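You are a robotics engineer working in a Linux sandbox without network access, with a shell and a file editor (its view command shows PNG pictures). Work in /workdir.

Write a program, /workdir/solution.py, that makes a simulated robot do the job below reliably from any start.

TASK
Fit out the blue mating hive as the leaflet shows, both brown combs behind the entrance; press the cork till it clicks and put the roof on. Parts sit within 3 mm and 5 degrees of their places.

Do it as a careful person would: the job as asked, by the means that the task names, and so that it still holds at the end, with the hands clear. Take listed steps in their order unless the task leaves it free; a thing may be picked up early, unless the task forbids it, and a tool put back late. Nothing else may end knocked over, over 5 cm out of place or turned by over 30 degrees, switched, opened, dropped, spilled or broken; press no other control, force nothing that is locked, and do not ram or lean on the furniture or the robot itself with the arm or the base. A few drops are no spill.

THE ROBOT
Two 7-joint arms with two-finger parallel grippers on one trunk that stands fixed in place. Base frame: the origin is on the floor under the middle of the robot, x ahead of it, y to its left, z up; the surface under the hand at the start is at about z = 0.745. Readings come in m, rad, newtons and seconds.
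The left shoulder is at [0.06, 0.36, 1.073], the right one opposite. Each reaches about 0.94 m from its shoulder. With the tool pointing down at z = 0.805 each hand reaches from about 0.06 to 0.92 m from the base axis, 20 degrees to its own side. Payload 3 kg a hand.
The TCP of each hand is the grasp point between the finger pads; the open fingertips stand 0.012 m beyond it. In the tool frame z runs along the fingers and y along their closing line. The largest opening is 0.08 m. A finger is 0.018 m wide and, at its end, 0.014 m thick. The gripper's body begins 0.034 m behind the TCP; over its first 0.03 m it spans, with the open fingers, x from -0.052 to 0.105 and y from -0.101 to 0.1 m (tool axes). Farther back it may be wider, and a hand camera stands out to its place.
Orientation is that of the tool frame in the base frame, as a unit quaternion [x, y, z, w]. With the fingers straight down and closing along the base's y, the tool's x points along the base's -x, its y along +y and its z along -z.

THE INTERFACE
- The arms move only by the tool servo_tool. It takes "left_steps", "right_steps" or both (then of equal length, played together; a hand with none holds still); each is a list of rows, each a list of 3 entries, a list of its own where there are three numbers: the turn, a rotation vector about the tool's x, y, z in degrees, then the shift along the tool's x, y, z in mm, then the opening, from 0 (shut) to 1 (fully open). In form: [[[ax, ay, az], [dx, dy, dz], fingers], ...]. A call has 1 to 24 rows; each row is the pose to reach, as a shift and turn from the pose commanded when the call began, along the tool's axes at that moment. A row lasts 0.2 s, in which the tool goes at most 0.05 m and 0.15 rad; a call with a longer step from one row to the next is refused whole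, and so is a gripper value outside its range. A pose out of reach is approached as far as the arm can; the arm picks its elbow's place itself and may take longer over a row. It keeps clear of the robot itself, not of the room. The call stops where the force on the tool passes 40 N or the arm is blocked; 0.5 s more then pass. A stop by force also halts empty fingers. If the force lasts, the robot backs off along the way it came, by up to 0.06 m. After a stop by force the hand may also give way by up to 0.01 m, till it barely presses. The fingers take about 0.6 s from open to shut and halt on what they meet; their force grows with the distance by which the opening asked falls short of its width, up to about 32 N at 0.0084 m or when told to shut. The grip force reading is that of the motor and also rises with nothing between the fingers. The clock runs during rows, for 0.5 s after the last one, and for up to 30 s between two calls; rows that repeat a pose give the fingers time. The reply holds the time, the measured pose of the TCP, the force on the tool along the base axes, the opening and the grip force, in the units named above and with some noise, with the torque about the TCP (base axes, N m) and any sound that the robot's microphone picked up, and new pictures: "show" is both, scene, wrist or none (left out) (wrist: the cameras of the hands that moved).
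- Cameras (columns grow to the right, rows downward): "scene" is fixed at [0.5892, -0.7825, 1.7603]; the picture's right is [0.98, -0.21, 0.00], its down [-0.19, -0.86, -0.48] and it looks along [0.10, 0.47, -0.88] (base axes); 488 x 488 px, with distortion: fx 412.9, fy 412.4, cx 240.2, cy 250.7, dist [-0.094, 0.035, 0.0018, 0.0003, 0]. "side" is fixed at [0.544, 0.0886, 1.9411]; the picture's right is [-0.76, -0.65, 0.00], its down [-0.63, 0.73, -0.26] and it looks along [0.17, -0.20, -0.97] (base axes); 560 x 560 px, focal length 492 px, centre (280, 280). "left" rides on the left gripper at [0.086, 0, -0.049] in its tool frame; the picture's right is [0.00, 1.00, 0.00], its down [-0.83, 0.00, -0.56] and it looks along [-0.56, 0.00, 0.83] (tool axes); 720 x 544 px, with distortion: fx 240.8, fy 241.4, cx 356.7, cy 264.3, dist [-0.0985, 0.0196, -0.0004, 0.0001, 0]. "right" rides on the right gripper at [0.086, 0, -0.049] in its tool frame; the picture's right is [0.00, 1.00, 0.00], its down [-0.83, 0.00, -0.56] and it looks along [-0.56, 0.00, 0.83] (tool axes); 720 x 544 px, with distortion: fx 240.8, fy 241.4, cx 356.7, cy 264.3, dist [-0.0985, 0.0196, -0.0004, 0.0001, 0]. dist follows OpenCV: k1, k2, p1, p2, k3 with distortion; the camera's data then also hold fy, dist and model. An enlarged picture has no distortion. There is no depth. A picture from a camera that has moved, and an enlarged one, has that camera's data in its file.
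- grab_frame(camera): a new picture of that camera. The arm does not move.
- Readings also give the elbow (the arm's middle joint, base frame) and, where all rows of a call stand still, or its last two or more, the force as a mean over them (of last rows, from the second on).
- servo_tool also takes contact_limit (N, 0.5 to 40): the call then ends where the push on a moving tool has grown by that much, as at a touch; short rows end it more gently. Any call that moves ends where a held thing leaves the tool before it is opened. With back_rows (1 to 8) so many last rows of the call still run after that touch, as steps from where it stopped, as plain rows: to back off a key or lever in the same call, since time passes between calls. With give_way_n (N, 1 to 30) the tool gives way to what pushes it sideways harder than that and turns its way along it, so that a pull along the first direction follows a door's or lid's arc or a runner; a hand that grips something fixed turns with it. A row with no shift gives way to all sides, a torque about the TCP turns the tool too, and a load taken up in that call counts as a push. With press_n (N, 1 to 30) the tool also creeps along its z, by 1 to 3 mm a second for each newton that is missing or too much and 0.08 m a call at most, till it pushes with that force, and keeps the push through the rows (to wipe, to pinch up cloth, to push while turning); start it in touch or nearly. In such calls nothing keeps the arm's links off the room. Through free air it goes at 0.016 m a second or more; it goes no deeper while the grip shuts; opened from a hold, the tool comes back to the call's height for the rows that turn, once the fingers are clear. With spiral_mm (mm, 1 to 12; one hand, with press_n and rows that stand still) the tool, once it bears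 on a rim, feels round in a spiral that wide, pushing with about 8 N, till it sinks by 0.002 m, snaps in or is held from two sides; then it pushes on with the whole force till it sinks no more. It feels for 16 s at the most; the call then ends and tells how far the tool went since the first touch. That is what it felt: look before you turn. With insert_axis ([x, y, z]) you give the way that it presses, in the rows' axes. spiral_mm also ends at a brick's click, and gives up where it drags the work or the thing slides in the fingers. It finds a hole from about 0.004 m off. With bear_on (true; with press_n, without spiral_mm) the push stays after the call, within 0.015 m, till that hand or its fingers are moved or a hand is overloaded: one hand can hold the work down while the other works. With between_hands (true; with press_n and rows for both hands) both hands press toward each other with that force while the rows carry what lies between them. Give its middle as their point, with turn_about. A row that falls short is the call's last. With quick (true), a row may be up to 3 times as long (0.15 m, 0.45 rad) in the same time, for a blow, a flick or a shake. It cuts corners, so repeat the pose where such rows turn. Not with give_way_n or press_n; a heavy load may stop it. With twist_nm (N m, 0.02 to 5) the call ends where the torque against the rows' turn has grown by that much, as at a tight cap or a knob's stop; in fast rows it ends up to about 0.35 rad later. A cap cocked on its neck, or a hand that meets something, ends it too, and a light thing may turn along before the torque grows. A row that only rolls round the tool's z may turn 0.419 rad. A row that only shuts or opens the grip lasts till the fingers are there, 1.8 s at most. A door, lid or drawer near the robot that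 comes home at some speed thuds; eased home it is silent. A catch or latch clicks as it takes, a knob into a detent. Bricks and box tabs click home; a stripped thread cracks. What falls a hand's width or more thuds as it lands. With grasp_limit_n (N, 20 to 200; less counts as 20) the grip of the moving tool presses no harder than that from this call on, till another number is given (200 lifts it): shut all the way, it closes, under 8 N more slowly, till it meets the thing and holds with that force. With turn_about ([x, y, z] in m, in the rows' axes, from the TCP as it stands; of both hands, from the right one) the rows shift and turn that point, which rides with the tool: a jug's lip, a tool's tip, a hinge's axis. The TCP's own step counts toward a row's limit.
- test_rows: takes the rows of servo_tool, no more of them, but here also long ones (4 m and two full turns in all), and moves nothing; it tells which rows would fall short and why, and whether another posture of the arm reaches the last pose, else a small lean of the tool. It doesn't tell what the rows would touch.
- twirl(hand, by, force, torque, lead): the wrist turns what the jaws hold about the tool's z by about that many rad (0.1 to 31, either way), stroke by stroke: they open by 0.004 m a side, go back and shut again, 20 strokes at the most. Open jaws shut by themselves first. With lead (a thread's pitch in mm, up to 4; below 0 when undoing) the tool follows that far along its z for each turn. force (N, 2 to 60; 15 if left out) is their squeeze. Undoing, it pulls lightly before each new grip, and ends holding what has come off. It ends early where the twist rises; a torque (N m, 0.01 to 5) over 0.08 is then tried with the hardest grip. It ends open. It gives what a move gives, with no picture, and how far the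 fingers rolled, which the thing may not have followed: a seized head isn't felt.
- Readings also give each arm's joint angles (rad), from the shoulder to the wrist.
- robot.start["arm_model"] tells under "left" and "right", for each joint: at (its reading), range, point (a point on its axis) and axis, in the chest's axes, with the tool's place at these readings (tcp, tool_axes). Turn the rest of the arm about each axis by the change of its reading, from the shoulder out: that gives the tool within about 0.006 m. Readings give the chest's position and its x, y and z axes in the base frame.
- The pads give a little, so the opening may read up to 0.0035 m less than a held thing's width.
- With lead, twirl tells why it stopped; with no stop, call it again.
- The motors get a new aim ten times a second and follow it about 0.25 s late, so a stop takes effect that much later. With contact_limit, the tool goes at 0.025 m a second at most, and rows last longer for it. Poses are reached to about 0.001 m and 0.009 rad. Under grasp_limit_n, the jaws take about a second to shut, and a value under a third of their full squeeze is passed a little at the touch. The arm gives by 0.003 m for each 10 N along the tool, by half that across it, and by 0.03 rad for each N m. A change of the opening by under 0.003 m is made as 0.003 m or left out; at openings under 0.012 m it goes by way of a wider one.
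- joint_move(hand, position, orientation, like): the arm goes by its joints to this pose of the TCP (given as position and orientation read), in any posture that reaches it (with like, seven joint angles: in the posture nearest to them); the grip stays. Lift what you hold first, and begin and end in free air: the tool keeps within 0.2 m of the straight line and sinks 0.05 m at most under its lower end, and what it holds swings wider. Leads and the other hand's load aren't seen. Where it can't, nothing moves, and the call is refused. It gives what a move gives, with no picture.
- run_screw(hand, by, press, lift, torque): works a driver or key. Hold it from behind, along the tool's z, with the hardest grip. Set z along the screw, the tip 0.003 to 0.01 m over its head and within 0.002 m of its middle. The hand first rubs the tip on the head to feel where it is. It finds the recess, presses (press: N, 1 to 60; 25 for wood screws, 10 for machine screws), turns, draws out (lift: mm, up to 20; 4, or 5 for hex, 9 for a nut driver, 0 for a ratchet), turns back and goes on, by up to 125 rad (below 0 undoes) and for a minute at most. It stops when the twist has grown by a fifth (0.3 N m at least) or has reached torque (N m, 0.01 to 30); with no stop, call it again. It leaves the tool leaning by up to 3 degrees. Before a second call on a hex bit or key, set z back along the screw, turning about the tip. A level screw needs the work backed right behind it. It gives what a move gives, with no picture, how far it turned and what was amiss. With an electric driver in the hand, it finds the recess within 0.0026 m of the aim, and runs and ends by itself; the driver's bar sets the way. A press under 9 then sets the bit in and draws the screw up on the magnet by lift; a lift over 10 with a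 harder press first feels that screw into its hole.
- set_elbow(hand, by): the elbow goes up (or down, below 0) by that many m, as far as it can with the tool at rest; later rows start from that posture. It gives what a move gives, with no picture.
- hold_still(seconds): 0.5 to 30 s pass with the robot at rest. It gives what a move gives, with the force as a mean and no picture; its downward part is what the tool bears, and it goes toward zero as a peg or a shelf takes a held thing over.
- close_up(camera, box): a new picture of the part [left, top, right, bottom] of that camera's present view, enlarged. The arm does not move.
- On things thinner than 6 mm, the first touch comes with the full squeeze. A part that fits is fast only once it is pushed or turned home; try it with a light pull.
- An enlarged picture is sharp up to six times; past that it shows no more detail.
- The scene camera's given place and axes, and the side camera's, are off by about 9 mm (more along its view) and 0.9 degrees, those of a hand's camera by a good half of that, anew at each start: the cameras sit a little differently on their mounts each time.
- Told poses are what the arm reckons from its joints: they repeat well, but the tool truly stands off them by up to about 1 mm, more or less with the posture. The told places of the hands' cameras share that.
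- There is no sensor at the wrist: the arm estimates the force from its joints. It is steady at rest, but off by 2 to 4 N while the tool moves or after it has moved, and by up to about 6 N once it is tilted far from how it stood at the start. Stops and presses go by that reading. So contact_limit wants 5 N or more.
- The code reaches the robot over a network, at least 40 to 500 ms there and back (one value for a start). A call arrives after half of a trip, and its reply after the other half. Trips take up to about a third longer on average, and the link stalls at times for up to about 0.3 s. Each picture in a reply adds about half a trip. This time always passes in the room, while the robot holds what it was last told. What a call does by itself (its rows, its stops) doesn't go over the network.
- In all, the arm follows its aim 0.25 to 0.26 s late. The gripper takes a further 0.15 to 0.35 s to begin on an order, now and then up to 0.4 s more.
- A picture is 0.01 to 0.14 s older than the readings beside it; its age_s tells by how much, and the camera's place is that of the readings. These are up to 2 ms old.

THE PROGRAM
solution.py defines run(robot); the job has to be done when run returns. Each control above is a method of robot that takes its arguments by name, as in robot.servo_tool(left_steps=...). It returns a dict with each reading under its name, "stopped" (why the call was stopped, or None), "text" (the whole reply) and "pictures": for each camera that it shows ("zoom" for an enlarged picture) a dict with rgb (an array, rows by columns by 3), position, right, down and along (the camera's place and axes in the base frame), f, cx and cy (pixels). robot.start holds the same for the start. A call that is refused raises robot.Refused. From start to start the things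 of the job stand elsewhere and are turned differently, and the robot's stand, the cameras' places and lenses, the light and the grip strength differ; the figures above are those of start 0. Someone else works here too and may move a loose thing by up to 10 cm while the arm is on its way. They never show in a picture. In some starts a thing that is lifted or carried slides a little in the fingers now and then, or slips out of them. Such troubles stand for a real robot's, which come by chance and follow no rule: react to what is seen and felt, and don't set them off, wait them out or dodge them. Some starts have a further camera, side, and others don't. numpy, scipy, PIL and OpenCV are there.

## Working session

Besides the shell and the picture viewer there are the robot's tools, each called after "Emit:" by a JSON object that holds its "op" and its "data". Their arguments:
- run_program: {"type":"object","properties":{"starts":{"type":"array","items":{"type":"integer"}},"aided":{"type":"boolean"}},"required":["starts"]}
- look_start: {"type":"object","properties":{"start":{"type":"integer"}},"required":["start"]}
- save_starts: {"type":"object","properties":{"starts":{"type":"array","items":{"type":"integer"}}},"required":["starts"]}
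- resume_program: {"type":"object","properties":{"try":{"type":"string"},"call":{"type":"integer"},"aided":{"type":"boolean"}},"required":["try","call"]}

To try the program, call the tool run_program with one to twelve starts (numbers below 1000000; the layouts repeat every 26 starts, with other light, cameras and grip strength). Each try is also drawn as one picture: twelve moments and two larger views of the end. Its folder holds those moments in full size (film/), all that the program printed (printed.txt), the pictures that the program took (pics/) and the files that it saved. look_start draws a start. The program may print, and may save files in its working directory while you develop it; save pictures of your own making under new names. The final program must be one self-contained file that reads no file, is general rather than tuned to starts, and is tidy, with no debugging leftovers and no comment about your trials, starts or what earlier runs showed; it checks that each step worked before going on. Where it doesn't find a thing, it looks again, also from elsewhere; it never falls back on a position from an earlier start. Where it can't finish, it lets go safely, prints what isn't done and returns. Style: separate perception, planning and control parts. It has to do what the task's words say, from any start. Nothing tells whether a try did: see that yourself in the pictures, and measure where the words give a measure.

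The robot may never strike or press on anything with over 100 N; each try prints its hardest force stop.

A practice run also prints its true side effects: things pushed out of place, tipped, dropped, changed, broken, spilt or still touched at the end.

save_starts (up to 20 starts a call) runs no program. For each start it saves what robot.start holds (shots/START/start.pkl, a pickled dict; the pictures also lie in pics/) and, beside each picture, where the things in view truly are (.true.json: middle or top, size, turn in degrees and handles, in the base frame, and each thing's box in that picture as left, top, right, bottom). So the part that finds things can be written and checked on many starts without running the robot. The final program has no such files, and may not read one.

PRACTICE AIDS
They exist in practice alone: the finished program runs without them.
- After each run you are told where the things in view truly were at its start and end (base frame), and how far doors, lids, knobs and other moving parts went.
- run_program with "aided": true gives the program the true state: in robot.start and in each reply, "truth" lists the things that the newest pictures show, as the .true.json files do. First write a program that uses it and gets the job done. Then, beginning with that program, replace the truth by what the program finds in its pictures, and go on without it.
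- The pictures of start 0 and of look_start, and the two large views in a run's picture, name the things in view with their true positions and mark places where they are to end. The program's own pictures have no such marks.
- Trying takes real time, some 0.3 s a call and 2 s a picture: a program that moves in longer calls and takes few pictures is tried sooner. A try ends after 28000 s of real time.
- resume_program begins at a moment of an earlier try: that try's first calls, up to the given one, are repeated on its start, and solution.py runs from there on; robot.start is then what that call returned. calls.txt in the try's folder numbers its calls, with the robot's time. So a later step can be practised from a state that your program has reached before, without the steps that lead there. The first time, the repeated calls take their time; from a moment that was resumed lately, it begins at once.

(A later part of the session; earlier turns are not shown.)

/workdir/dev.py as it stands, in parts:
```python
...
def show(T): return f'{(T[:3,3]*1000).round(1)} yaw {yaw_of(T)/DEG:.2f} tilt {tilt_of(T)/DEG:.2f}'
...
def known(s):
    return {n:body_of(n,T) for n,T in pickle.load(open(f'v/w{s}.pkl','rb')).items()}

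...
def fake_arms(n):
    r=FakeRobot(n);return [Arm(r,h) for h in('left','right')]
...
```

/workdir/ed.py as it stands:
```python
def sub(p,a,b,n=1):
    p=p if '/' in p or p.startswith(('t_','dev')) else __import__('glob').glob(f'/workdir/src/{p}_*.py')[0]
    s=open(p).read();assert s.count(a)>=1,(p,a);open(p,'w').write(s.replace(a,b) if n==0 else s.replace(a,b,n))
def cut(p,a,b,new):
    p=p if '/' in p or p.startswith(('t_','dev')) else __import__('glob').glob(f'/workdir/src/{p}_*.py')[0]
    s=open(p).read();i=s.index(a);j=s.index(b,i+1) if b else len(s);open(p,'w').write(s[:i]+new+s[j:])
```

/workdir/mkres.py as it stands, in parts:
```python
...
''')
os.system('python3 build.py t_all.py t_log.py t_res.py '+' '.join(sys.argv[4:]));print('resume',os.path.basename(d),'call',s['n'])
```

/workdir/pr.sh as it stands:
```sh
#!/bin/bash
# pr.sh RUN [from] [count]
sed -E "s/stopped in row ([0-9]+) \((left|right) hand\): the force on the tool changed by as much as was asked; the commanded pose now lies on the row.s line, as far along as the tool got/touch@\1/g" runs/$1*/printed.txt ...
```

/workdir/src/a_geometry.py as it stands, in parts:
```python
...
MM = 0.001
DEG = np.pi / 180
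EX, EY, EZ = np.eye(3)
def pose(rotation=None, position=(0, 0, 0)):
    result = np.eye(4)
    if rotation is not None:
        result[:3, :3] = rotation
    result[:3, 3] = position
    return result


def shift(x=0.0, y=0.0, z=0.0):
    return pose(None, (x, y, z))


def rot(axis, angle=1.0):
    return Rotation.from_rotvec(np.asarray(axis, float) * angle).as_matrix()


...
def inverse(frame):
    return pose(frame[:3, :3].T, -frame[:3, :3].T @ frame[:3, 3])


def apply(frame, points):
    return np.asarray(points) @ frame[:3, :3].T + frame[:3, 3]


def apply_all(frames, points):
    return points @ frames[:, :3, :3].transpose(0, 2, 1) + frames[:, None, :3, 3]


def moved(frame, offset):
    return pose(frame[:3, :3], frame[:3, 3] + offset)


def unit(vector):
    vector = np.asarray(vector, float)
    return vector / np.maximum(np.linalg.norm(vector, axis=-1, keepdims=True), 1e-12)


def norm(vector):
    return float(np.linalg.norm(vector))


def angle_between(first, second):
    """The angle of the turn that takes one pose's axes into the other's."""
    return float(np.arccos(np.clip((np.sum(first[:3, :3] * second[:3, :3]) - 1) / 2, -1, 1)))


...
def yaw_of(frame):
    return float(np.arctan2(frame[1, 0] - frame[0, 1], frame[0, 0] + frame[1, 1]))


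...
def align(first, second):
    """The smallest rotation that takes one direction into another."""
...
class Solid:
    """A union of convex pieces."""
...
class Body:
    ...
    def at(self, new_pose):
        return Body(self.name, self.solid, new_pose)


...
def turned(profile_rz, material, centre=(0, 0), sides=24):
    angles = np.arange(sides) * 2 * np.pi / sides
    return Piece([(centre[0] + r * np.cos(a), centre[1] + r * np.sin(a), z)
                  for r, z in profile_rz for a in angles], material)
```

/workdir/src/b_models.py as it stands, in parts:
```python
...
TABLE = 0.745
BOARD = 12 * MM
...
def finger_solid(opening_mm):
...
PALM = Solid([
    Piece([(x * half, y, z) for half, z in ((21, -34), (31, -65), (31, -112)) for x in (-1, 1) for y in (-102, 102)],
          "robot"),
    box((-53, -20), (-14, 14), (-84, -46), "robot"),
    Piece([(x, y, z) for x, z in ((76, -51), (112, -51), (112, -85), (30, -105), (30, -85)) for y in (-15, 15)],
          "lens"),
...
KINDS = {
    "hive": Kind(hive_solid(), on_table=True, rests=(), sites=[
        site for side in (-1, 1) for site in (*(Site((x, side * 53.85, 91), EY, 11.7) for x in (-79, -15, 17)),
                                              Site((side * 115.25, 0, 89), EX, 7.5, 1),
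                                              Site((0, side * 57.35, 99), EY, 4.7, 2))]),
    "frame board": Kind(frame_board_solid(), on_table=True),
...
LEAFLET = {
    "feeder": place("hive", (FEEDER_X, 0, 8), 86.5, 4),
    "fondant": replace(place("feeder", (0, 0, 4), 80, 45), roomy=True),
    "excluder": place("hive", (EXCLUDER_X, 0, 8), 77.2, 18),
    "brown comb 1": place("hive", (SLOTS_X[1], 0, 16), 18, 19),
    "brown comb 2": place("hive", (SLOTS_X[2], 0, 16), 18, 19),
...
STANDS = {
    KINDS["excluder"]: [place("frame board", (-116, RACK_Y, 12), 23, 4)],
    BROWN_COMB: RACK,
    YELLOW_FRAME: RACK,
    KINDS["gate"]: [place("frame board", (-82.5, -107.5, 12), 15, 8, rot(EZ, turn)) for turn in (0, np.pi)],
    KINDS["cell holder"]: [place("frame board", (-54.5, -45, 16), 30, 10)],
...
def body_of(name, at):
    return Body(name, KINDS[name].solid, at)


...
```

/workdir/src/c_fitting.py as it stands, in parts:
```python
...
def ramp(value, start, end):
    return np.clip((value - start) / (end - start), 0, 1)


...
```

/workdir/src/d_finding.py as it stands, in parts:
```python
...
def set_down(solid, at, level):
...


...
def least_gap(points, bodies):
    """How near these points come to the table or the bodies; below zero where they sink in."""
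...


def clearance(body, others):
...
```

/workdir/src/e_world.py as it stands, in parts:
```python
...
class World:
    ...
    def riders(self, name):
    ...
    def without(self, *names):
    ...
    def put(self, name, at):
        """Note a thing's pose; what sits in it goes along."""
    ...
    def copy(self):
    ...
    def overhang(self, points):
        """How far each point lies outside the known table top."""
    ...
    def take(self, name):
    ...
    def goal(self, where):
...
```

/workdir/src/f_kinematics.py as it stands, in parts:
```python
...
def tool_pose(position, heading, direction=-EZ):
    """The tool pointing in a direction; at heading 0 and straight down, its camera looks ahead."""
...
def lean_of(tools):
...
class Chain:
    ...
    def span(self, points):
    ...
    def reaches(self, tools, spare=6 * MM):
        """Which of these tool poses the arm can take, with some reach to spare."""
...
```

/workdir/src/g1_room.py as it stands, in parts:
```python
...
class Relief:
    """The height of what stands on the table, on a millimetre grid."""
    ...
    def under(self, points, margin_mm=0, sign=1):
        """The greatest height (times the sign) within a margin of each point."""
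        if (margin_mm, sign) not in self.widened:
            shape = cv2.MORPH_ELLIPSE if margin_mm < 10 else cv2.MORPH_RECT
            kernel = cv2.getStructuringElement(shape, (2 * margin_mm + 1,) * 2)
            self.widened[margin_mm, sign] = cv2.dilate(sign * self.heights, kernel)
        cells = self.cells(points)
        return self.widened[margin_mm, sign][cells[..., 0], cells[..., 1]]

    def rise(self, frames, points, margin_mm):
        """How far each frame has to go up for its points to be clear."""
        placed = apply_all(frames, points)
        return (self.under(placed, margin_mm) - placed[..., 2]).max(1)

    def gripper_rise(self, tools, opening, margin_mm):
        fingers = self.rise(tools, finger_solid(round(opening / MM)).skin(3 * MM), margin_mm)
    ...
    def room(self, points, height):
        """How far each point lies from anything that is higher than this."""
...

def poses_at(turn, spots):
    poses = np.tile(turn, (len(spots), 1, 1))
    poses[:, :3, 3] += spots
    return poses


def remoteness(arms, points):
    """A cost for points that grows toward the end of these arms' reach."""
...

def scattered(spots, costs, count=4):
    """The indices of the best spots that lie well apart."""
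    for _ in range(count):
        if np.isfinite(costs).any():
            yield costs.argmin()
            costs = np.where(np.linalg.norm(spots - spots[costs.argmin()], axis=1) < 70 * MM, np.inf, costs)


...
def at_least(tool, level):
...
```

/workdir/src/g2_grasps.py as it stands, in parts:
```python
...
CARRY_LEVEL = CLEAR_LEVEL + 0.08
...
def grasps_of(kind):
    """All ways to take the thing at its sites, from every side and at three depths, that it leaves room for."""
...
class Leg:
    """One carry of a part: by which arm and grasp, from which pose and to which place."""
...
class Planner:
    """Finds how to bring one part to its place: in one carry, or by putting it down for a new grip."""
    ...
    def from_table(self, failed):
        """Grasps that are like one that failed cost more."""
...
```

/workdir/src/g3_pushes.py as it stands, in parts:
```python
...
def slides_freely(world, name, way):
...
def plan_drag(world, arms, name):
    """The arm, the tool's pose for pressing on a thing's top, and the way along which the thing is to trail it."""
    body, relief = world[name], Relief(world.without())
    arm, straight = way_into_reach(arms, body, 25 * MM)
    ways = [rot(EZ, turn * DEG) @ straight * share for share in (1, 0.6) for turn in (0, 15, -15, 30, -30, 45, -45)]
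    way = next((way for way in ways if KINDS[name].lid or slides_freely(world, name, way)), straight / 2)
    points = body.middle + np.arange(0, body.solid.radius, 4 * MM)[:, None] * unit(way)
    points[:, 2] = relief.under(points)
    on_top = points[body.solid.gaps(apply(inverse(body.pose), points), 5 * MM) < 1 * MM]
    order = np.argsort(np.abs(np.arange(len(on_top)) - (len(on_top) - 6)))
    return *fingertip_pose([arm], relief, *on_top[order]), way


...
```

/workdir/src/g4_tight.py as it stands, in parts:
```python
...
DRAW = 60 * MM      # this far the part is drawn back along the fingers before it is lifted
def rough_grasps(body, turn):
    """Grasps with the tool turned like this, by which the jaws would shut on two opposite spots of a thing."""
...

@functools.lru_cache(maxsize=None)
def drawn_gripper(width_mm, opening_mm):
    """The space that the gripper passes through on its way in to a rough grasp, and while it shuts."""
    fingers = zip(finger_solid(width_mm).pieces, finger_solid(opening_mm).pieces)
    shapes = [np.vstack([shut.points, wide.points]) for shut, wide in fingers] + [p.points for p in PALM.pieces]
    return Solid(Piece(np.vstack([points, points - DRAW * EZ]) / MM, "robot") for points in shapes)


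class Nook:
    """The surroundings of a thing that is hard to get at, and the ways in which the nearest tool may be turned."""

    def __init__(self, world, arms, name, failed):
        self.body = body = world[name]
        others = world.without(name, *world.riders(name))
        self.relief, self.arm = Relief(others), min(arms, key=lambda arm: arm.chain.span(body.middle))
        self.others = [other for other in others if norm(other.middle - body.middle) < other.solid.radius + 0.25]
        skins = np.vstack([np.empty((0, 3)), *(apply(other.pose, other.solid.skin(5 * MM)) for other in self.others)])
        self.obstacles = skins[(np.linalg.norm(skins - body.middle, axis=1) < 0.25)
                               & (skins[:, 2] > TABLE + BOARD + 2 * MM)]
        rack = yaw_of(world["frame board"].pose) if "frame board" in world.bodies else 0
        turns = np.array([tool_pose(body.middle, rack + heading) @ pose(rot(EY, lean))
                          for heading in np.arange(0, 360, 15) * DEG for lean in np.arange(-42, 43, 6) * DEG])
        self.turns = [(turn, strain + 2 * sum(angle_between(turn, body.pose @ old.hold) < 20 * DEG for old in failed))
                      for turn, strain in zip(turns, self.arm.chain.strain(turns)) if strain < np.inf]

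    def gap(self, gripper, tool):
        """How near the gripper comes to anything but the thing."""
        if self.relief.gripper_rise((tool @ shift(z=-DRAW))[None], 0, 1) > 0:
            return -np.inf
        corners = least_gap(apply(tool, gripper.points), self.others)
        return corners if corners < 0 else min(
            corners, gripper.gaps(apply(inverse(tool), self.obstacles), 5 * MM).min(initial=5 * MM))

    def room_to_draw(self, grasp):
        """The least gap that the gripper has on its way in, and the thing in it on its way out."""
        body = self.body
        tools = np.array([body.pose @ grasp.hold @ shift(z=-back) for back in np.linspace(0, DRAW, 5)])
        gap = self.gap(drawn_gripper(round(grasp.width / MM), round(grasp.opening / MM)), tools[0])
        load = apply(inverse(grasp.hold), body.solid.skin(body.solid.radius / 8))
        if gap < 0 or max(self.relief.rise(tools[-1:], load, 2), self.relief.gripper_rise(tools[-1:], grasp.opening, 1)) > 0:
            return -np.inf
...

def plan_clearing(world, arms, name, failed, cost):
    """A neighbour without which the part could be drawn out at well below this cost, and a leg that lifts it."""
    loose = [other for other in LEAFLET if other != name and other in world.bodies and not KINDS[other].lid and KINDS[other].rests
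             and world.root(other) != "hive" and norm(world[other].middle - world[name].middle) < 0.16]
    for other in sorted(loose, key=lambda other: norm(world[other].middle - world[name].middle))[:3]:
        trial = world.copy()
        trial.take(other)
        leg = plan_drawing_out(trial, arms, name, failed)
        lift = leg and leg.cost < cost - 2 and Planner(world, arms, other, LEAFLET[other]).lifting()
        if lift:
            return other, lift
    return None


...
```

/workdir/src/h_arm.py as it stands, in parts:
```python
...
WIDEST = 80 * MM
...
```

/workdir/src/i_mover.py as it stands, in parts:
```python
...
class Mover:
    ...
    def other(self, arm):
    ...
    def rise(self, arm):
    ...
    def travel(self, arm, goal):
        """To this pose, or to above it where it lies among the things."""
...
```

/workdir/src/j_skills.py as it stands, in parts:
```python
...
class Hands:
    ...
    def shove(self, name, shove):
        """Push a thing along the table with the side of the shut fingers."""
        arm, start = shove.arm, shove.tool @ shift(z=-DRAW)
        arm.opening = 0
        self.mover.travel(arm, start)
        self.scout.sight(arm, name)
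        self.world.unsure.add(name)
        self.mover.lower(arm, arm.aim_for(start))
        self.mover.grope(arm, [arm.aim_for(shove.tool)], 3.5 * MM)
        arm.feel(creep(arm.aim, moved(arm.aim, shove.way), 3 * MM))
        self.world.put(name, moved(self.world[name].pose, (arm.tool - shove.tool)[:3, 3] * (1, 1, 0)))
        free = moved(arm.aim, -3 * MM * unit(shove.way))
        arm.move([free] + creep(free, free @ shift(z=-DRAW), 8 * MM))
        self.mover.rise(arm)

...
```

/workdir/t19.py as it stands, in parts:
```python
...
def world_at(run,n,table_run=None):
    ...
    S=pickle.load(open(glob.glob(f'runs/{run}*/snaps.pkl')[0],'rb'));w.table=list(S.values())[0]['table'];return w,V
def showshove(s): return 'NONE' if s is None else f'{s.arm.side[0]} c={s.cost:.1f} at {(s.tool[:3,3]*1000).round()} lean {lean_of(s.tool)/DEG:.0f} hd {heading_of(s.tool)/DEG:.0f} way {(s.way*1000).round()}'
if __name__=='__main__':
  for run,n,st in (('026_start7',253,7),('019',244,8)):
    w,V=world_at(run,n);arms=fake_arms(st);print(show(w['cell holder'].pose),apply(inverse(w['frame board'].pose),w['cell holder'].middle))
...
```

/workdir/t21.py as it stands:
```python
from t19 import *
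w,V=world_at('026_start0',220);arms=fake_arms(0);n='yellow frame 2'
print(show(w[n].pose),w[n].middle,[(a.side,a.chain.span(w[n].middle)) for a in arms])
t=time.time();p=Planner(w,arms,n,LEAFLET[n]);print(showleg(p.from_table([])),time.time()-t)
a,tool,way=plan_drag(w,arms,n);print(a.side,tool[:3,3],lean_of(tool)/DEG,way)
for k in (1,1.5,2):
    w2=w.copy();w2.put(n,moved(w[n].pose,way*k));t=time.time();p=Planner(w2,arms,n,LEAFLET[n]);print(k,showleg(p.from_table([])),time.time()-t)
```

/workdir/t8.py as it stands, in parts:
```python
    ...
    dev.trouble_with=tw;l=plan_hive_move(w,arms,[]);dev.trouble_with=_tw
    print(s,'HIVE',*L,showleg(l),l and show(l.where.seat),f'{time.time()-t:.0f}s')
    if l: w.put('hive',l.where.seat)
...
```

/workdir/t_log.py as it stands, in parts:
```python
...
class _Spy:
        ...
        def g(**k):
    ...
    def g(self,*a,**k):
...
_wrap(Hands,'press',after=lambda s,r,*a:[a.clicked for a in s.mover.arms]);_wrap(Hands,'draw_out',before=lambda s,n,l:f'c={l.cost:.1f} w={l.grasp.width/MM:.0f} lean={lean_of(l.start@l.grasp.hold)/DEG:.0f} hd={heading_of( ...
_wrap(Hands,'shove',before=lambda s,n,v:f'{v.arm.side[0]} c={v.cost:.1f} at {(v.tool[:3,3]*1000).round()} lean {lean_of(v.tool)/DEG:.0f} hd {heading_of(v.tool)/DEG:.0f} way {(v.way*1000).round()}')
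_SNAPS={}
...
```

Emit:
{"op": "resume_program", "data": {"try": "026_start7", "call": 247, "aided": true}}

```text
start 7: the program ran to its end; ended at 600 s after 11 calls; force stops 0; side effects: none; picture: runs/027_start7/film.png
truly, at the start (base frame, m): mating hive body middle [0.801, -0.195, 0.795], turned 21.0 degrees; yellow foundation frame middle [0.838, -0.483, 0.804], turned -87.0 degrees; brown comb frame middle [0.845, -0.612, 0.804], turned -87.0 degrees; brown comb frame middle [0.836, -0.44, 0.804], turned -87.0 degrees; yellow foundation frame middle [0.841, -0.526, 0.804], turned -87.0 degrees; yellow foundation frame middle [0.843, -0.569, 0.804], turned -87.0 degrees; queen excluder middle [0.833, -0.387, 0.799], turned -87.0 degrees; hive feeder middle [0.717, -0.637, 0.799], turned 98.0 degrees; bee fondant middle [0.704, -0.529, 0.79], turned -87.0 degrees; entrance gate middle [0.653, -0.429, 0.782], turned -87.0 degrees; inner cover middle [0.703, 0.061, 0.765], turned 67.0 degrees; queen cell holder middle [0.757, -0.492, 0.766], turned -161.0 degrees; hive roof middle [0.932, 0.149, 0.788], turned -77.0 degrees; feed hole cork middle [0.724, -0.398, 0.794], turned -87.0 degrees; hive roof board middle [0.85, 0.22, 0.751], turned -90.0 degrees; frame board middle [0.775, -0.505, 0.79], turned -87.0 degrees
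truly, at the end (base frame, m): mating hive body middle [0.747, -0.221, 0.795], turned -24.0 degrees; yellow foundation frame middle [0.666, -0.171, 0.799], turned -24.0 degrees; brown comb frame middle [0.724, -0.197, 0.799], turned -24.0 degrees; brown comb frame middle [0.695, -0.184, 0.799], turned -24.0 degrees; yellow foundation frame middle [0.753, -0.21, 0.799], turned -24.0 degrees; yellow foundation frame middle [0.782, -0.224, 0.799], turned -25.0 degrees; queen excluder middle [0.8, -0.232, 0.795], turned -24.0 degrees; hive feeder middle [0.829, -0.245, 0.795], turned 156.0 degrees; bee fondant middle [0.828, -0.245, 0.79], turned -25.0 degrees; entrance gate middle [0.68, -0.256, 0.779], turned -24.0 degrees; inner cover middle [0.753, -0.21, 0.849], turned -24.0 degrees; queen cell holder middle [0.757, -0.492, 0.766], turned -161.0 degrees; hive roof middle [0.932, 0.149, 0.788], turned -77.0 degrees; feed hole cork middle [0.724, -0.398, 0.794], turned -87.0 degrees; frame board middle [0.775, -0.505, 0.79], turned -87.0 degrees
                                                                                                                                                                                                                                                                                                                                                                                                                                                                                                                                                                                                                                                                                                                                                                                                                                                                                                                                                                                                                                                                                                                                                                                                                                                                                                                                                                                       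                                                                                                                                                                                                                                                                                                                                                                                                                                                                                                                                                                                                                                                                                                                                                                                                                                                                                                                                                                                                                                                                                                                                                                                            
[258 1109s] end
```

```bash
cd /workdir; ./pr.sh 027 1 100 | grep -v '^ *$'; cat /tmp/o20; ls runs/027*
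```

```text
[247 650s] step =========== cell holder [-0.2  0.4  0.5] [0.2 0.6 0.1]
[251 659s] locate cell holder 0.77  [ 756. -491.  768.] yaw -8  true[-1.3  0.7  1.6] tilt 77/74
[256 676s] locate cell holder 0.72  [ 756. -491.  768.] yaw 108  true[-1.3  0.8  1.9] tilt 78/74
[256 676s] from_table -> NONE
[256 737s] drag cell holder
cell holder: no hand can get at it
[256 737s] from_table -> NONE
[256 790s] drag cell holder
cell holder: no hand can get at it
[256 791s] from_table -> NONE
[256 848s] drag cell holder
cell holder: no hand can get at it
[256 849s] from_table -> NONE
[256 908s] drag cell holder
cell holder: no hand can get at it
[256 909s] from_table -> NONE
[256 967s] drag cell holder
cell holder: no hand can get at it
[256 967s] from_table -> NONE
[256 1025s] drag cell holder
cell holder: no hand can get at it
[256 1026s] from_table -> NONE
[256 1082s] drag cell holder
cell holder: no hand can get at it
Not done: cell holder
[258 1109s] end
clearing cork 8.967490196228027
3.475140002244931
calls.txt
film
film.png
joints.pkl
log.pkl
o249_lcellholder.jpg
o251_lcellholder.jpg
o253_lcellholder.jpg
o256_lcellholder.jpg
pics
printed.txt
snaps.pkl
solution.py
```

```bash
cd /workdir && cat t12.py; ls v/*.pkl; cat > t22.py <<'E'
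from t19 import *
for s in (0,1,3,6,7,8,11):
    try: k=known(s)
    except Exception as e: print(s,e);continue
    B=inverse(k['frame board'].pose);h=B@k['cell holder'].pose
    print(s,'board',show(k['frame board'].pose),'holder mid',(apply(h,KINDS['cell holder'].solid.centre)*1000).round(),'axis',h[:3,2].round(2),'cork',(apply(B,k['cork'].middle)*1000).round(),'gate',(apply(B,k['gate'].middle)*1000).round())
w,V=world_at('027',256);B=inverse(w['frame board'].pose);h=B@w['cell holder'].pose;print((apply(h,KINDS['cell holder'].solid.centre)*1000).round(),h[:3,2])
E
python3 t22.py
```

```text
"""offline planning of the awkward parts, with the hive at a given good place"""
from t8 import *
def settle(w,n):
    T=w[n].pose
    if n=='gate' and T[2,1]>0.8: w.put(n,set_down(w[n].solid,pose(align(T[:3,:3]@KINDS[n].rests[2],EZ)@T[:3,:3],T[:3,3]),TABLE))
def simulate(w,arms,n,pl):
    for rep in range(5):
        t=time.time();P=Planner(w,arms,n,pl);l=P.from_table([])
        if l is None:
            if not np.isfinite(P.endings.min()): print('  ',n,'NO ENDING');return
            l=plan_drawing_out(w,arms,n,[])
            c=l.cost if l else np.inf;cl=plan_clearing(w,arms,n,[],c) if c>4 else None
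            if cl:
                o,l=cl;a=l.arm;a.held=body_of(o,inverse(l.grasp.hold));a.grasp=l.grasp;a.tool=l.start@l.grasp.hold;w.take(o)
                tool=plan_setting_down(Planner(w,arms,o,LEAFLET[o]),a);w.put(o,moved(tool@a.held.pose,-1.5*MM*EZ));a.held=None
                print('  ',n,f'{c:.1f} CLEAR',o,show(w[o].pose),f'{time.time()-t:.1f}s',flush=True);continue
            if l is None: print('  ',n,'STUCK',f'{time.time()-t:.1f}s',flush=True);return
            a=l.arm;a.held=body_of(n,inverse(l.grasp.hold));a.grasp=l.grasp;a.tool=l.start@l.grasp.hold;w.take(n)
            tool=plan_setting_down(Planner(w,arms,n,pl),a);w.put(n,tool@a.held.pose);a.held=None;settle(w,n)
            print('  ',n,'DRAW',showleg(replace(l,where=pl)),'->',show(w[n].pose),f'{time.time()-t:.1f}s',flush=True);continue
        print('  ',n,showleg(l),f'endlean {lean_of(w.goal(l.where)@l.grasp.hold)/DEG:.0f} '+(show(l.where.seat) if not l.where.base else ''),f'{time.time()-t:.1f}s',flush=True)
        if l.where.base==pl.base:return
        w.put(n,w.goal(l.where))
        if l.where.base: w.bases[n]=l.where.base
        else: w.bases.pop(n,None);settle(w,n)
if __name__=='__main__':
  for s in map(int,sys.argv[1:]):
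    w=world_of(s);arms=fake_arms(s);f=f'v/hm{s}.pkl'
    if not os.path.exists(f):
        l=plan_hive_move(w,arms,[]);pickle.dump(l.where.seat if l else w['hive'].pose,open(f,'wb'))
    w.put('hive',pickle.load(open(f,'rb')));print('==',s,show(w['hive'].pose))
    for n,pl in LEAFLET.items():
        if n in('gate','cell holder','feeder','fondant','cork') and n in w.bodies and n not in w.bases: simulate(w,arms,n,pl)
        w.put(n,w.goal(pl));w.bases[n]=pl.base
v/cal0.pkl
v/cal1.pkl
v/cal10.pkl
v/cal2.pkl
v/cal3.pkl
v/cal4.pkl
v/cal5.pkl
v/cal7.pkl
v/cal8.pkl
v/cal9.pkl
v/col0.pkl
v/col1.pkl
v/col10.pkl
v/col2.pkl
v/col3.pkl
v/col4.pkl
v/col5.pkl
v/col7.pkl
v/col8.pkl
v/col9.pkl
v/hm0.pkl
v/hm1.pkl
v/hm10.pkl
v/hm2.pkl
v/hm3.pkl
v/hm4.pkl
v/hm5.pkl
v/hm7.pkl
v/hm8.pkl
v/hm9.pkl
v/w0.pkl
v/w1.pkl
v/w10.pkl
v/w12.pkl
v/w2.pkl
v/w3.pkl
v/w4.pkl
v/w5.pkl
v/w7.pkl
v/w8.pkl
v/w9.pkl
0 board [ 742.9 -438.8  744.9] yaw -86.73 tilt 0.01 holder mid [-53. -84.  38.] axis [-0.02  0.03  1.  ] cork [-110.  -46.   48.] gate [-137. -143.    6.]
1 board [ 728.7 -546.4  745. ] yaw -90.55 tilt 0.05 holder mid [-27. -93.  23.] axis [ 0.3  -0.91  0.29] cork [-110.  -45.   49.] gate [ -83. -117.   38.]
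3 board [ 733.8 -497.7  745. ] yaw -91.42 tilt 0.01 holder mid [-70. -78.  38.] axis [-0.03  0.02  1.  ] cork [-110.  -45.   48.] gate [-151. -117.   13.]
6 [Errno 2] No such file or directory: 'v/w6.pkl'
7 board [ 772.7 -506.3  745. ] yaw -87.51 tilt 0.02 holder mid [-15. -15.  21.] axis [0.88 0.39 0.28] cork [-111.  -45.   49.] gate [ -83. -117.   38.]
8 board [ 777.4 -444.8  745.1] yaw -90.96 tilt 0.03 holder mid [-12.  -2.  26.] axis [0.66 0.7  0.28] cork [-111.  -43.   49.] gate [ -52. -149.   10.]
11 [Errno 2] No such file or directory: 'v/w11.pkl'
[-15. -17.  23.] [0.932 0.285 0.224]
```

View /workdir/runs/027_start7/o256_lcellholder.jpg

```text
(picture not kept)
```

```bash
cd /workdir && cat src/f_kinematics.py; cat >> t21.py <<'E'
w2=w.copy();w2.put(n,moved(w[n].pose,way));print([(o.name,(o.middle*1000).round()) for o in w2.without()])
why(arms[1],n,w2[n].pose,Relief(w2.without(n)),0)
print(len(grasps_of(KINDS[n])),{(round(g.width/MM)) for g in grasps_of(KINDS[n])})
E
python3 t21.py
```

```text
# ======================================================================================
# Planning, part 1: what the arms can reach, and paths for the tool
# ======================================================================================

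DOWN = np.diag([-1.0, 1, -1])
MOST_TWIST = 150 * DEG


def wrap(angle):
    return (angle + np.pi) % (2 * np.pi) - np.pi


def tool_pose(position, heading, direction=-EZ):
    """The tool pointing in a direction; at heading 0 and straight down, its camera looks ahead."""
    return pose(align(-EZ, direction) @ rot(EZ, heading) @ DOWN, position)


def heading_of(tools):
    return np.arctan2(-tools[..., 1, 0] - tools[..., 0, 1], tools[..., 1, 1] - tools[..., 0, 0])


def lean_of(tools):
    return np.arccos(np.clip(-tools[..., 2, 2], -1, 1))


def capped(vectors, longest):
    return vectors * np.minimum(1, longest / np.maximum(np.linalg.norm(vectors, axis=-1, keepdims=True), 1e-9))


class Chain:
    """The joints of one arm."""

    def __init__(self, start, side):
        model, chest = start["arm_model"][side], pose(np.array(start["chest axes"]).T, start["chest position"])
        self.points, self.axes = apply(chest, model["point"]), unit(np.array(model["axis"]) @ chest[:3, :3].T)
        self.tool = chest @ pose(Rotation.from_matrix(np.array(model["tool_axes"]).T).as_matrix(), model["tcp"])
        self.at, limits = np.array(model["at"]), np.array(model["range"])
        self.low, self.high = limits[:, 0] + 0.1, limits[:, 1] - 0.1
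        self.shoulder = self.points[0]
        self.middle_twist = (heading_of(self.tool) - self.bearing(self.tool[:3, 3])
                             + np.sign(self.axes[6, 2]) * (limits[6].mean() - self.at[6]))

    def bearing(self, points):
        return np.arctan2(points[..., 1] - self.shoulder[1], points[..., 0] - self.shoulder[0])

    def span(self, points):
        return np.linalg.norm((points - self.shoulder)[..., :2], axis=-1)

    def twist(self, tools):
        """How far the wrist's last joint stands off the middle of its range."""
        return wrap(heading_of(tools) - self.bearing(tools[..., :3, 3]) - self.middle_twist)

    def strain(self, tools):
        """A cost for tool poses that grows toward the ends of the arm's range, and is infinite well past them."""
        twist, stretch = np.abs(self.twist(tools)), self.span(tools[..., :3, 3] - 0.2 * tools[..., :3, 2])
        cost = (lean_of(tools) / (38 * DEG)) ** 2 + (twist / (130 * DEG)) ** 4 + 2 * ramp(stretch, 0.73, 0.8)
        return np.where((twist < MOST_TWIST) & (stretch < 0.8), cost, np.inf)

    def forward(self, joints):
        """The tool's axes and place, and each joint's axis and point, for many postures."""
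        turn, offset, axes, points = np.tile(np.eye(3), (len(joints), 1, 1)), np.zeros((len(joints), 3)), [], []
        for axis, point, change in zip(self.axes, self.points, (joints - self.at).T):
            axes.append(turn @ axis)
            points.append(turn @ point + offset)
            turn = turn @ Rotation.from_rotvec(change[:, None] * axis).as_matrix()
            offset = points[-1] - turn @ point
        return turn @ self.tool[:3, :3], turn @ self.tool[:3, 3] + offset, np.stack(axes, 1), np.stack(points, 1)

    def reaches(self, tools, spare=6 * MM):
        """Which of these tool poses the arm can take, with some reach to spare."""
        goals = tools[:, :3, 3] + spare * unit(tools[:, :3, 3] - 0.2 * tools[:, :3, 2] - self.shoulder)
        joints = np.tile(self.at, (len(tools), 1))
        joints[:, 0] += np.sign(self.axes[0, 2]) * (self.bearing(goals) - self.bearing(self.tool[:3, 3]))
        joints[:, 6] += np.sign(self.axes[6, 2]) * (self.twist(tools) - self.twist(self.tool))
        willing = np.array([1, 1, 0.4, 1, 1, 1, 1])
        for _ in range(30):
            turn, place, axes, points = self.forward(np.clip(joints, self.low, self.high, out=joints))
            miss = goals - place
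            slant = Rotation.from_matrix(tools[:, :3, :3] @ turn.transpose(0, 2, 1)).as_rotvec()
            jacobian = np.concatenate([np.cross(axes, place[:, None] - points), 0.3 * axes], axis=2) * willing[:, None]
            error = np.hstack([capped(miss, 0.06), 0.3 * capped(slant, 0.2)])
            pull = np.linalg.solve(jacobian.transpose(0, 2, 1) @ jacobian + 3e-4 * np.eye(6), error[..., None])
            joints += capped((jacobian @ pull)[..., 0] * willing, 0.5)
        close = (np.linalg.norm(miss, axis=1) < 1 * MM) & (np.linalg.norm(slant, axis=1) < 0.4 * DEG)
        return close & (np.abs(self.twist(tools)) < MOST_TWIST)

    def sweep(self, start, end, pivot=np.zeros(3)):
        """A way between two tool poses that turns within the wrist's range, the pivot going straight."""
        ends = np.array([start, end])
        first, last = self.twist(ends) + self.bearing(ends[:, :3, 3]) + self.middle_twist

        def at(share):
            direction = (1 - share) * start[:3, 2] + share * end[:3, 2]
            result = tool_pose((1 - share) * apply(start, pivot) + share * apply(end, pivot),
                               first + share * (last - first), direction)
            return result @ shift(*-pivot)
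        return at


def eased(way):
    """Rows along a way (a function from 0..1 to poses) that start and end gently."""
    samples = [way(share) for share in np.linspace(0, 1, 13)]
    strides = 12 * max(max(distance(a, b) / 0.046, angle_between(a, b) / 0.14) for a, b in zip(samples, samples[1:]))
    for count in itertools.count(1):
        speeds = np.minimum(np.minimum(np.arange(1, count + 1), np.arange(count, 0, -1)) / 3, 1)
        if speeds.sum() >= strides:
            return [way(share) for share in np.cumsum(speeds) / speeds.sum()]


def line(start, end):
    return eased(functools.partial(between, start, end))


def creep(start, end, stride):
    """Rows at an even pace."""
    count = int(np.ceil(max(distance(start, end) / stride, angle_between(start, end) / (1.5 * DEG), 1)))
    return [between(start, end, k / count) for k in range(1, count + 1)]
[ 934.4 -154.7  750.8] yaw 120.42 tilt 87.21 [ 0.954 -0.188  0.753] [('left', np.float64(1.048367755216279)), ('right', np.float64(0.9102490739083042))]
NONE 0.3983287811279297
right [ 0.93  -0.183  0.77 ] 47.99999999999999 [-0.133 -0.026  0.   ]
1 NONE 0.07693934440612793
1.5 NONE 0.07776308059692383
2 NONE 0.07347965240478516
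[('hive', array([717., -41., 795.])), ('frame board', array([ 743., -440.,  790.])), ('gate', array([ 593., -311.,  752.])), ('cell holder', array([ 657., -391.,  784.])), ('cork', array([ 692., -332.,  794.])), ('yellow frame 3', array([ 813., -502.,  804.])), ('roof', array([871., 269., 788.])), ('inner cover', array([721., 269., 766.])), ('roof board', array([801., 268., 751.])), ('feeder', array([670.,  29., 795.])), ('fondant', array([670.,  29., 791.])), ('excluder', array([684.,  -0., 795.])), ('brown comb 1', array([ 732., -104.,  800.])), ('brown comb 2', array([719., -74., 800.])), ('yellow frame 1', array([ 746., -133.,  800.])), ('yellow frame 2', array([ 821., -214.,  753.]))]
yellow frame 2 right 54 span 0.763
     w12 tcp=[12, 56, 72] lean 16 hd 30 finger 0.3 palm 24.0 ik True True
     w12 tcp=[12, 54, 72] lean 3 hd 30 finger 1.2 palm 31.5 ik True True
     w12 tcp=[4, 56, 72] lean 16 hd 30 finger 10.8 palm 32.0 ik True True
278 {18, 12}
```

```bash
cd /workdir && cp -r src /tmp/src_bak1 && python3 - <<'E'
from ed import *
cut('g4','@functools.lru_cache(maxsize=None)\ndef drawn_gripper','def plan_clearing','''@functools.lru_cache(maxsize=None)
def slabs_of(*pieces):
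    """Boxes that hold these pieces and all behind them: the low and the high corner across, and the front."""
    slabs = []
    for piece in pieces:
        skin, extent = Solid([piece]).skin(2 * MM), -np.inf
        for front in np.arange(piece.points[:, 2].max(), piece.points[:, 2].min() + 0.1 * MM, -4 * MM):
            part = skin[skin[:, 2] > front - 4.1 * MM, :2]
            if np.ptp(part, axis=0).sum() > extent + 3 * MM:
                slabs.append([None, None, front])
                extent = np.ptp(part, axis=0).sum()
            slabs[-1][:2] = part.min(0), part.max(0)
    return slabs


class Shaft:
    """How deep the gripper, turned one way, can come in along its fingers, at each place across them."""
    CELL, HALF = np.array([1, 2]) * MM, np.array([230, 130])
    ACROSS = (np.stack(np.indices(2 * HALF), -1) - HALF) * CELL

    def __init__(self, turn, obstacles):
        self.into, fingers = inverse(turn), finger_solid(0).pieces
        depths = ((TABLE - turn[2, 3] - self.ACROSS @ turn[2, :2]) / turn[2, 2]).astype(np.float32)
        local = apply(self.into, obstacles)
        np.minimum.at(depths, self.cells(local), local[:, 2].astype(np.float32))
        self.palm, *self.fingers = (functools.reduce(np.minimum, (self.sunk(depths, *slab) for slab in slabs_of(*part)))
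                                    for part in (PALM.pieces, fingers[:3], fingers[3:]))

    def cells(self, local):
        cells = np.clip(np.rint(local[..., :2] / self.CELL).astype(int) + self.HALF, 0, 2 * self.HALF - 1)
        return cells[..., 0], cells[..., 1]

    def sunk(self, depths, low, high, front):
        low, high = np.floor(low / self.CELL).astype(int), np.ceil(high / self.CELL).astype(int)
        return np.roll(cv2.erode(depths, np.ones(high - low + 1), anchor=(0, 0)), -low, (0, 1)) - front

    def free(self, points, opening, margin=0.0):
        """Whether the TCP can come to these points, also if it is off by the margin."""
        result = True
        for aside in {-margin, margin}:
            local = apply(self.into, points) + (aside, 0, 0.5 * MM + margin / 2)
            spread = np.multiply.outer(opening / 2, EY)
            for depths, offset in ((self.palm, 0), (self.fingers[0], -spread), (self.fingers[1], spread)):
                result = result & (depths[self.cells(local + offset)] > local[..., 2])
        return result


class Nook:
    """The surroundings of a thing that is hard to get at, and the ways in which the nearest tool may be turned."""

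    def __init__(self, world, arms, name, failed):
        self.body = body = world[name]
        others = world.without(name, *world.riders(name))
        self.relief, self.arm = Relief(others), min(arms, key=lambda arm: arm.chain.span(body.middle))
        self.others = [other for other in others if norm(other.middle - body.middle) < other.solid.radius + 0.25]
        skins = np.vstack([np.empty((0, 3)), *(apply(other.pose, other.solid.skin(3 * MM)) for other in self.others)])
        self.obstacles = skins[(np.linalg.norm(skins - body.middle, axis=1) < 0.25) & (skins[:, 2] > TABLE + 4 * MM)]
        rack = yaw_of(world["frame board"].pose) if "frame board" in world.bodies else 0
        self.headings = rack + np.arange(0, 360, 15) * DEG
        turns = np.array([tool_pose(body.middle, heading) @ pose(rot(EY, lean))
                          for heading in self.headings for lean in np.arange(-42, 43, 6) * DEG])
        self.turns = [(turn, strain + 2 * sum(angle_between(turn, body.pose @ old.hold) < 20 * DEG for old in failed))
                      for turn, strain in zip(turns, self.arm.chain.strain(turns)) if strain < np.inf]

    def can_come(self, tool, opening, *onward):
        """Whether the arm can come down behind this pose, and reach it and the further ones."""
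        back = tool @ shift(z=-DRAW)
        return (self.relief.gripper_rise(back[None], opening, 1)[0] <= 0
                and self.arm.chain.reaches(np.array([at_least(back, CARRY_LEVEL), tool, *onward])).all())

    def can_draw(self, grasp):
        """Whether the thing has room to come out along the fingers, and to be lifted from there."""
        body = self.body
        tools = np.array([body.pose @ grasp.hold @ shift(z=-back) for back in np.linspace(0, DRAW, 5)])
        load = apply(inverse(grasp.hold), body.solid.skin(body.solid.radius / 8))
        return (self.relief.rise(tools[-1:], load, 2)[0] <= 0 and self.can_come(tools[0], grasp.opening)
                and least_gap(apply_all(tools[1:], load), self.others) > -2 * MM)


def plan_drawing_out(world, arms, name, failed):
    """The best rough grasp of a thing, as a leg with no place to go to; or None."""
    nook, body, legs = Nook(world, arms, name, failed), world[name], []
    for turn, strain in nook.turns:
        grasps = list(rough_grasps(body, turn))
        if grasps:
            shaft, points = Shaft(turn, nook.obstacles), apply(body.pose, [grasp.hold[:3, 3] for grasp in grasps])
            widths, openings = np.array([(grasp.width, grasp.opening) for grasp in grasps]).T
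            free = shaft.free(points, widths) & shaft.free(points, openings)
            costs = strain + 2 * ~shaft.free(points, openings, 2 * MM)
            legs += [Leg(grasps[k].cost + costs[k], nook.arm, grasps[k], body.pose, None) for k in np.flatnonzero(free)]
    return next((leg for leg in sorted(legs, key=lambda leg: leg.cost) if nook.can_draw(leg.grasp)), None)


@dataclass
class Shove:
    """A push with the side of a fingertip, or of both: the tool's pose behind the thing, and its way from there."""
    cost: float
    arm: object
    tool: np.ndarray
    opening: float
    way: np.ndarray


def ways_out(world, name, nook):
    """The ways along which a thing can slide into more room, and the cost of where each one ends."""
    middle = world[name].middle
    ways = np.array([rot(EZ, heading) @ EX * length * MM for heading in nook.headings for length in (30, 50, 80)])
    costs = awkwardness(nook.relief, nook.arm, middle + ways)
    good = ((costs < awkwardness(nook.relief, nook.arm, middle) - 0.4)
            & (world.overhang(middle + ways) < max(world.overhang(middle), -10 * MM)))
    good[good] = [slides_freely(world, name, way) for way in ways[good]]
    return ways[good], costs[good]


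def shoves_along(nook, turn, ways, costs):
    """The best pushes of a thing along these ways with the tool turned like this."""
    body, step = nook.body, 2 * MM
    skin = apply(body.pose, body.solid.skin(2 * MM))
    shaft, touching = Shaft(turn, nook.obstacles), Shaft(turn, skin)
    which, aside, height = (grid.ravel() for grid in np.meshgrid(
        np.arange(len(ways)), np.arange(-12, 13, 3) * MM, np.array([2, 5, 8, 11]) * MM))
    ahead, lengths = unit(ways)[which], np.linalg.norm(ways, axis=1)[which]
    foot = np.r_[body.middle[:2], skin[:, 2].min() + (finger_solid(0).points @ -turn[2, :3]).max()]
    lanes = foot + aside[:, None] * np.cross(EZ, ahead) + height[:, None] * EZ - 12 * MM * turn[:3, 2] * (1, 1, 0)
    along = np.arange(-body.solid.radius - 40 * MM, lengths.max(), step)
    costs = costs[which] + np.abs(aside) / (6 * MM) + height / (6 * MM) + 3 * np.abs(
        (ahead @ turn[:3, 1]) * (np.cross(EZ, ahead) @ turn[:3, 1]))
    for opening, finger in ((0, 0), (WIDEST, -1), (WIDEST, 1)):
        points = lanes[:, None] + along[:, None] * ahead[:, None] - finger * (WIDEST / 2 + 7.5 * MM) * turn[:3, 1]
        first = (~touching.free(points, opening, 1.5 * MM)).argmax(1) - 2
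        gone = along - along[first, None]
        unused = (gone < 0) | (gone > lengths[:, None] + 2 * step)
        free, roomy = ((shaft.free(points, opening, margin) | unused).all(1) for margin in (0, 2.5 * MM))
        total = np.where(free & (first >= 0) & (along[first] < 0), costs + 1.5 * ~roomy + 0.5 * abs(finger), np.inf)
        for k in np.argsort(total)[:min(np.isfinite(total).sum(), 3)]:
            tool = pose(turn[:3, :3], points[k, first[k]])
            yield Shove(total[k], nook.arm, tool, opening, ahead[k] * (lengths[k] + 2 * step))


def plan_shove(world, arms, name, failed):
    """The best push of a thing into more room, or None."""
    nook, best = Nook(world, arms, name, failed), None
    ways, costs = ways_out(world, name, nook)
    for turn, strain in sorted(nook.turns, key=lambda option: option[1]):
        hopeful = costs + strain < (best.cost if best else np.inf)
        for shove in shoves_along(nook, turn, ways[hopeful], costs[hopeful] + strain) if hopeful.any() else ():
            if (not best or shove.cost < best.cost) and nook.can_come(
                    shove.tool, shove.opening, moved(shove.tool, shove.way)):
                best = shove
    return best


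''')
sub('g1','''def poses_at(turn, spots):''','''def poses_at(turn, spots):''')
sub('g1','''        cells = self.cells(points)
        return self.rooms[height][cells[..., 0], cells[..., 1]]
''','''        cells = self.cells(points)
        return self.rooms[height][cells[..., 0], cells[..., 1]]

    def crowding(self, points):
        """How much of the table around each point is taken up by things that stand higher than the boards."""
        taken = np.argwhere(self.heights[::4, ::4] > TABLE + 2 * BOARD) * 4 * MM + self.CORNER
        spread = np.linalg.norm(points[..., None, :2] - taken, axis=-1) / (45 * MM)
        return np.exp(-spread ** 2 / 2).sum(-1) * (4 / 45) ** 2 / (2 * np.pi)
''')
sub('g1','''def scattered(''','''def awkwardness(relief, arm, points):
    """A cost for places to take a thing from."""
    return 3 * ramp(relief.room(points, 2 * BOARD), 0.12, 0) + 12 * relief.crowding(points) + 2 * remoteness([arm], points)


def scattered(''')
sub('g3','''    way = next((way for way in ways if KINDS[name].lid or slides_freely(world, name, way)), straight / 2)
''','''    if not KINDS[name].lid:
        costs = awkwardness(Relief(world.without(name)), arm, body.middle + np.array(ways))
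        ways = [ways[k] for k in np.argsort(costs + 2 * (np.arange(len(ways)) >= 7)) if slides_freely(world, name, ways[k])]
    way = ways[0] if ways else straight / 2
''')
sub('j','''        arm.opening = 0
        self.mover.travel(arm, start)''','''        arm.opening = shove.opening
        self.mover.travel(arm, start)''')
sub('j','Push a thing along the table with the side of the shut fingers.','Push a thing along the table with the side of the fingers.')
sub('t_log.py',"c={v.cost:.1f} at","c={v.cost:.1f} o={v.opening} at")
sub('/workdir/t19.py',"c={s.cost:.1f} at","c={s.cost:.1f} o={s.opening} at")
sub('/workdir/t19.py',"('026_start7',253,7),","('027',256,7),")
E
python3 t19.py
```

```text
[ 748.  -469.7  762.4] yaw -7.94 tilt 77.30 [-0.015 -0.017  0.023]
draw None 9.11522102355957
shove r c=9.4 o=0.08 at [ 777. -529.  782.] lean 30 hd 3 way [-56. -62.   0.] 34.66184854507446
shove, no cork r c=9.4 o=0.08 at [ 777. -529.  782.] lean 30 hd 3 way [-56. -62.   0.] 35.444424629211426
[ 760.3 -416.8  760.5] yaw 134.55 tilt 74.49 [-0.012 -0.002  0.022]
draw None 6.887439966201782
shove r c=8.0 o=0.08 at [ 775. -456.  782.] lean 24 hd -1 way [ -0. -34.   0.] 44.01017189025879
shove, no cork r c=7.4 o=0 at [ 775. -400.  782.] lean 24 hd -1 way [ -1. -84.   0.] 43.49761438369751
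```

```bash
cd /workdir && cat > t23.py <<'E'
"""synthetic: a part lying at random near its stand"""
from t19 import *
name=sys.argv[1];w0,V=world_at('027',256);arms=fake_arms(7);B=w0['frame board'].pose;K=KINDS[name]
w0.bases.pop(name,None)
if name=='gate':
    w0.take('inner cover');w0.put('cell holder',w0.goal(STANDS[KINDS['cell holder']][0]));w0.bases['cell holder']='frame board'
def sample(rng):
    while True:
        a,r=rng.uniform(0,2*np.pi),rng.uniform(30,70)*MM;home=w0.goal(STANDS[K][0])[:3,3]
        up=K.rests[rng.integers(len(K.rests))] if name!='gate' else [-EY,-EY,EX][rng.integers(3)]
        T=pose(rot(EZ,rng.uniform(0,7))@align(up,EZ),home+rot(EZ,a)@EX*r)@shift(*-K.solid.centre)
        p=apply(inverse(B),apply(T,K.solid.centre));T=set_down(K.solid,T,TABLE+(BOARD if (abs(p[:2])<(.14,.135)).all() else 0)+.0001)
        if clearance(body_of(name,T),w0.without())>-.0003: return T
for seed in range(int(sys.argv[2]),int(sys.argv[3])):
    w=w0.copy();w.put(name,sample(np.random.default_rng(seed)));h=inverse(B)@w[name].pose
    out=f'{seed} {(apply(h,K.solid.centre)*1000).round()} ax {h[:3,2].round(1)}:';t=time.time()
    for rep in range(5):
        l=Planner(w,arms,name,LEAFLET[name]).from_table([])
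        if l: out+=f' GRASP c={l.cost:.0f}';break
        leg=plan_drawing_out(w,arms,name,[]);c=leg.cost if leg else np.inf
        if c>4 and (cl:=plan_clearing(w,arms,name,[],c)): out+=f' clear({cl[0]},{c:.1f})';w.take(cl[0])
        elif c>4 and (s:=plan_shove(w,arms,name,[])):
            out+=f' shove({c:.1f}|c={s.cost:.1f} o={s.opening} lean {lean_of(s.tool)/DEG:.0f} {(s.way@B[:3,:3]*1000).round()[:2]})';w.put(name,moved(w[name].pose,s.way*(1-.004/norm(s.way))))
        elif leg: out+=f' DRAW c={c:.1f}';break
        else: out+=' STUCK';break
    print(out,f'{time.time()-t:.0f}s',flush=True)
E
mkdir -p /tmp/t23 && (OMP_NUM_THREADS=1 nohup python3 t23.py 'cell holder' 0 30 > /tmp/t23/holder.txt 2>&1 &); python3 mkres.py 026_start7 'cell holder' 'cell holder'
```

```text
2937 lines
resume 026_start7 call 247
```

Emit:
{"op": "resume_program", "data": {"try": "026_start7", "call": 247, "aided": true}}

```text
start 7: the program ran to its end; ended at 777 s after 69 calls; force stops 0; side effects: none; picture: runs/028_start7/film.png
truly, at the start (base frame, m): mating hive body middle [0.801, -0.195, 0.795], turned 21.0 degrees; yellow foundation frame middle [0.838, -0.483, 0.804], turned -87.0 degrees; brown comb frame middle [0.845, -0.612, 0.804], turned -87.0 degrees; brown comb frame middle [0.836, -0.44, 0.804], turned -87.0 degrees; yellow foundation frame middle [0.841, -0.526, 0.804], turned -87.0 degrees; yellow foundation frame middle [0.843, -0.569, 0.804], turned -87.0 degrees; queen excluder middle [0.833, -0.387, 0.799], turned -87.0 degrees; hive feeder middle [0.717, -0.637, 0.799], turned 98.0 degrees; bee fondant middle [0.704, -0.529, 0.79], turned -87.0 degrees; entrance gate middle [0.653, -0.429, 0.782], turned -87.0 degrees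; inner cover middle [0.703, 0.061, 0.765], turned 67.0 degrees; queen cell holder middle [0.757, -0.492, 0.766], turned -161.0 degrees; hive roof middle [0.932, 0.149, 0.788], turned -77.0 degrees; feed hole cork middle [0.724, -0.398, 0.794], turned -87.0 degrees; hive roof board middle [0.85, 0.22, 0.751], turned -90.0 degrees; frame board middle [0.775, -0.505, 0.79], turned -87.0 degrees
truly, at the end (base frame, m): mating hive body middle [0.747, -0.221, 0.795], turned -24.0 degrees; hive feeder middle [0.829, -0.245, 0.795], turned 156.0 degrees; bee fondant middle [0.828, -0.245, 0.79], turned -25.0 degrees; entrance gate middle [0.68, -0.256, 0.779], turned -24.0 degrees; inner cover middle [0.752, -0.209, 0.849], turned -24.0 degrees; queen cell holder middle [0.709, -0.189, 0.838], turned -118.0 degrees; hive roof middle [0.932, 0.149, 0.788], turned -77.0 degrees; feed hole cork middle [0.724, -0.398, 0.794], turned -87.0 degrees; frame board middle [0.775, -0.505, 0.79], turned -87.0 degrees
                                                                                                                                                                                                                                                                                                                                                                                                                                                                                                                                                                                                                                                                                                                                                                                                                                                                                                                                                                                                                                                                                                                                                                                                                                                                                                                                                                                                                              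                                                                                                                                                                                                                                                                                                                                                                                                                                                                                                                                                                                                                                                                                                                                                                                                                                                                                                                                                                                                                                                                                                                                                      
[316 384s] end
```

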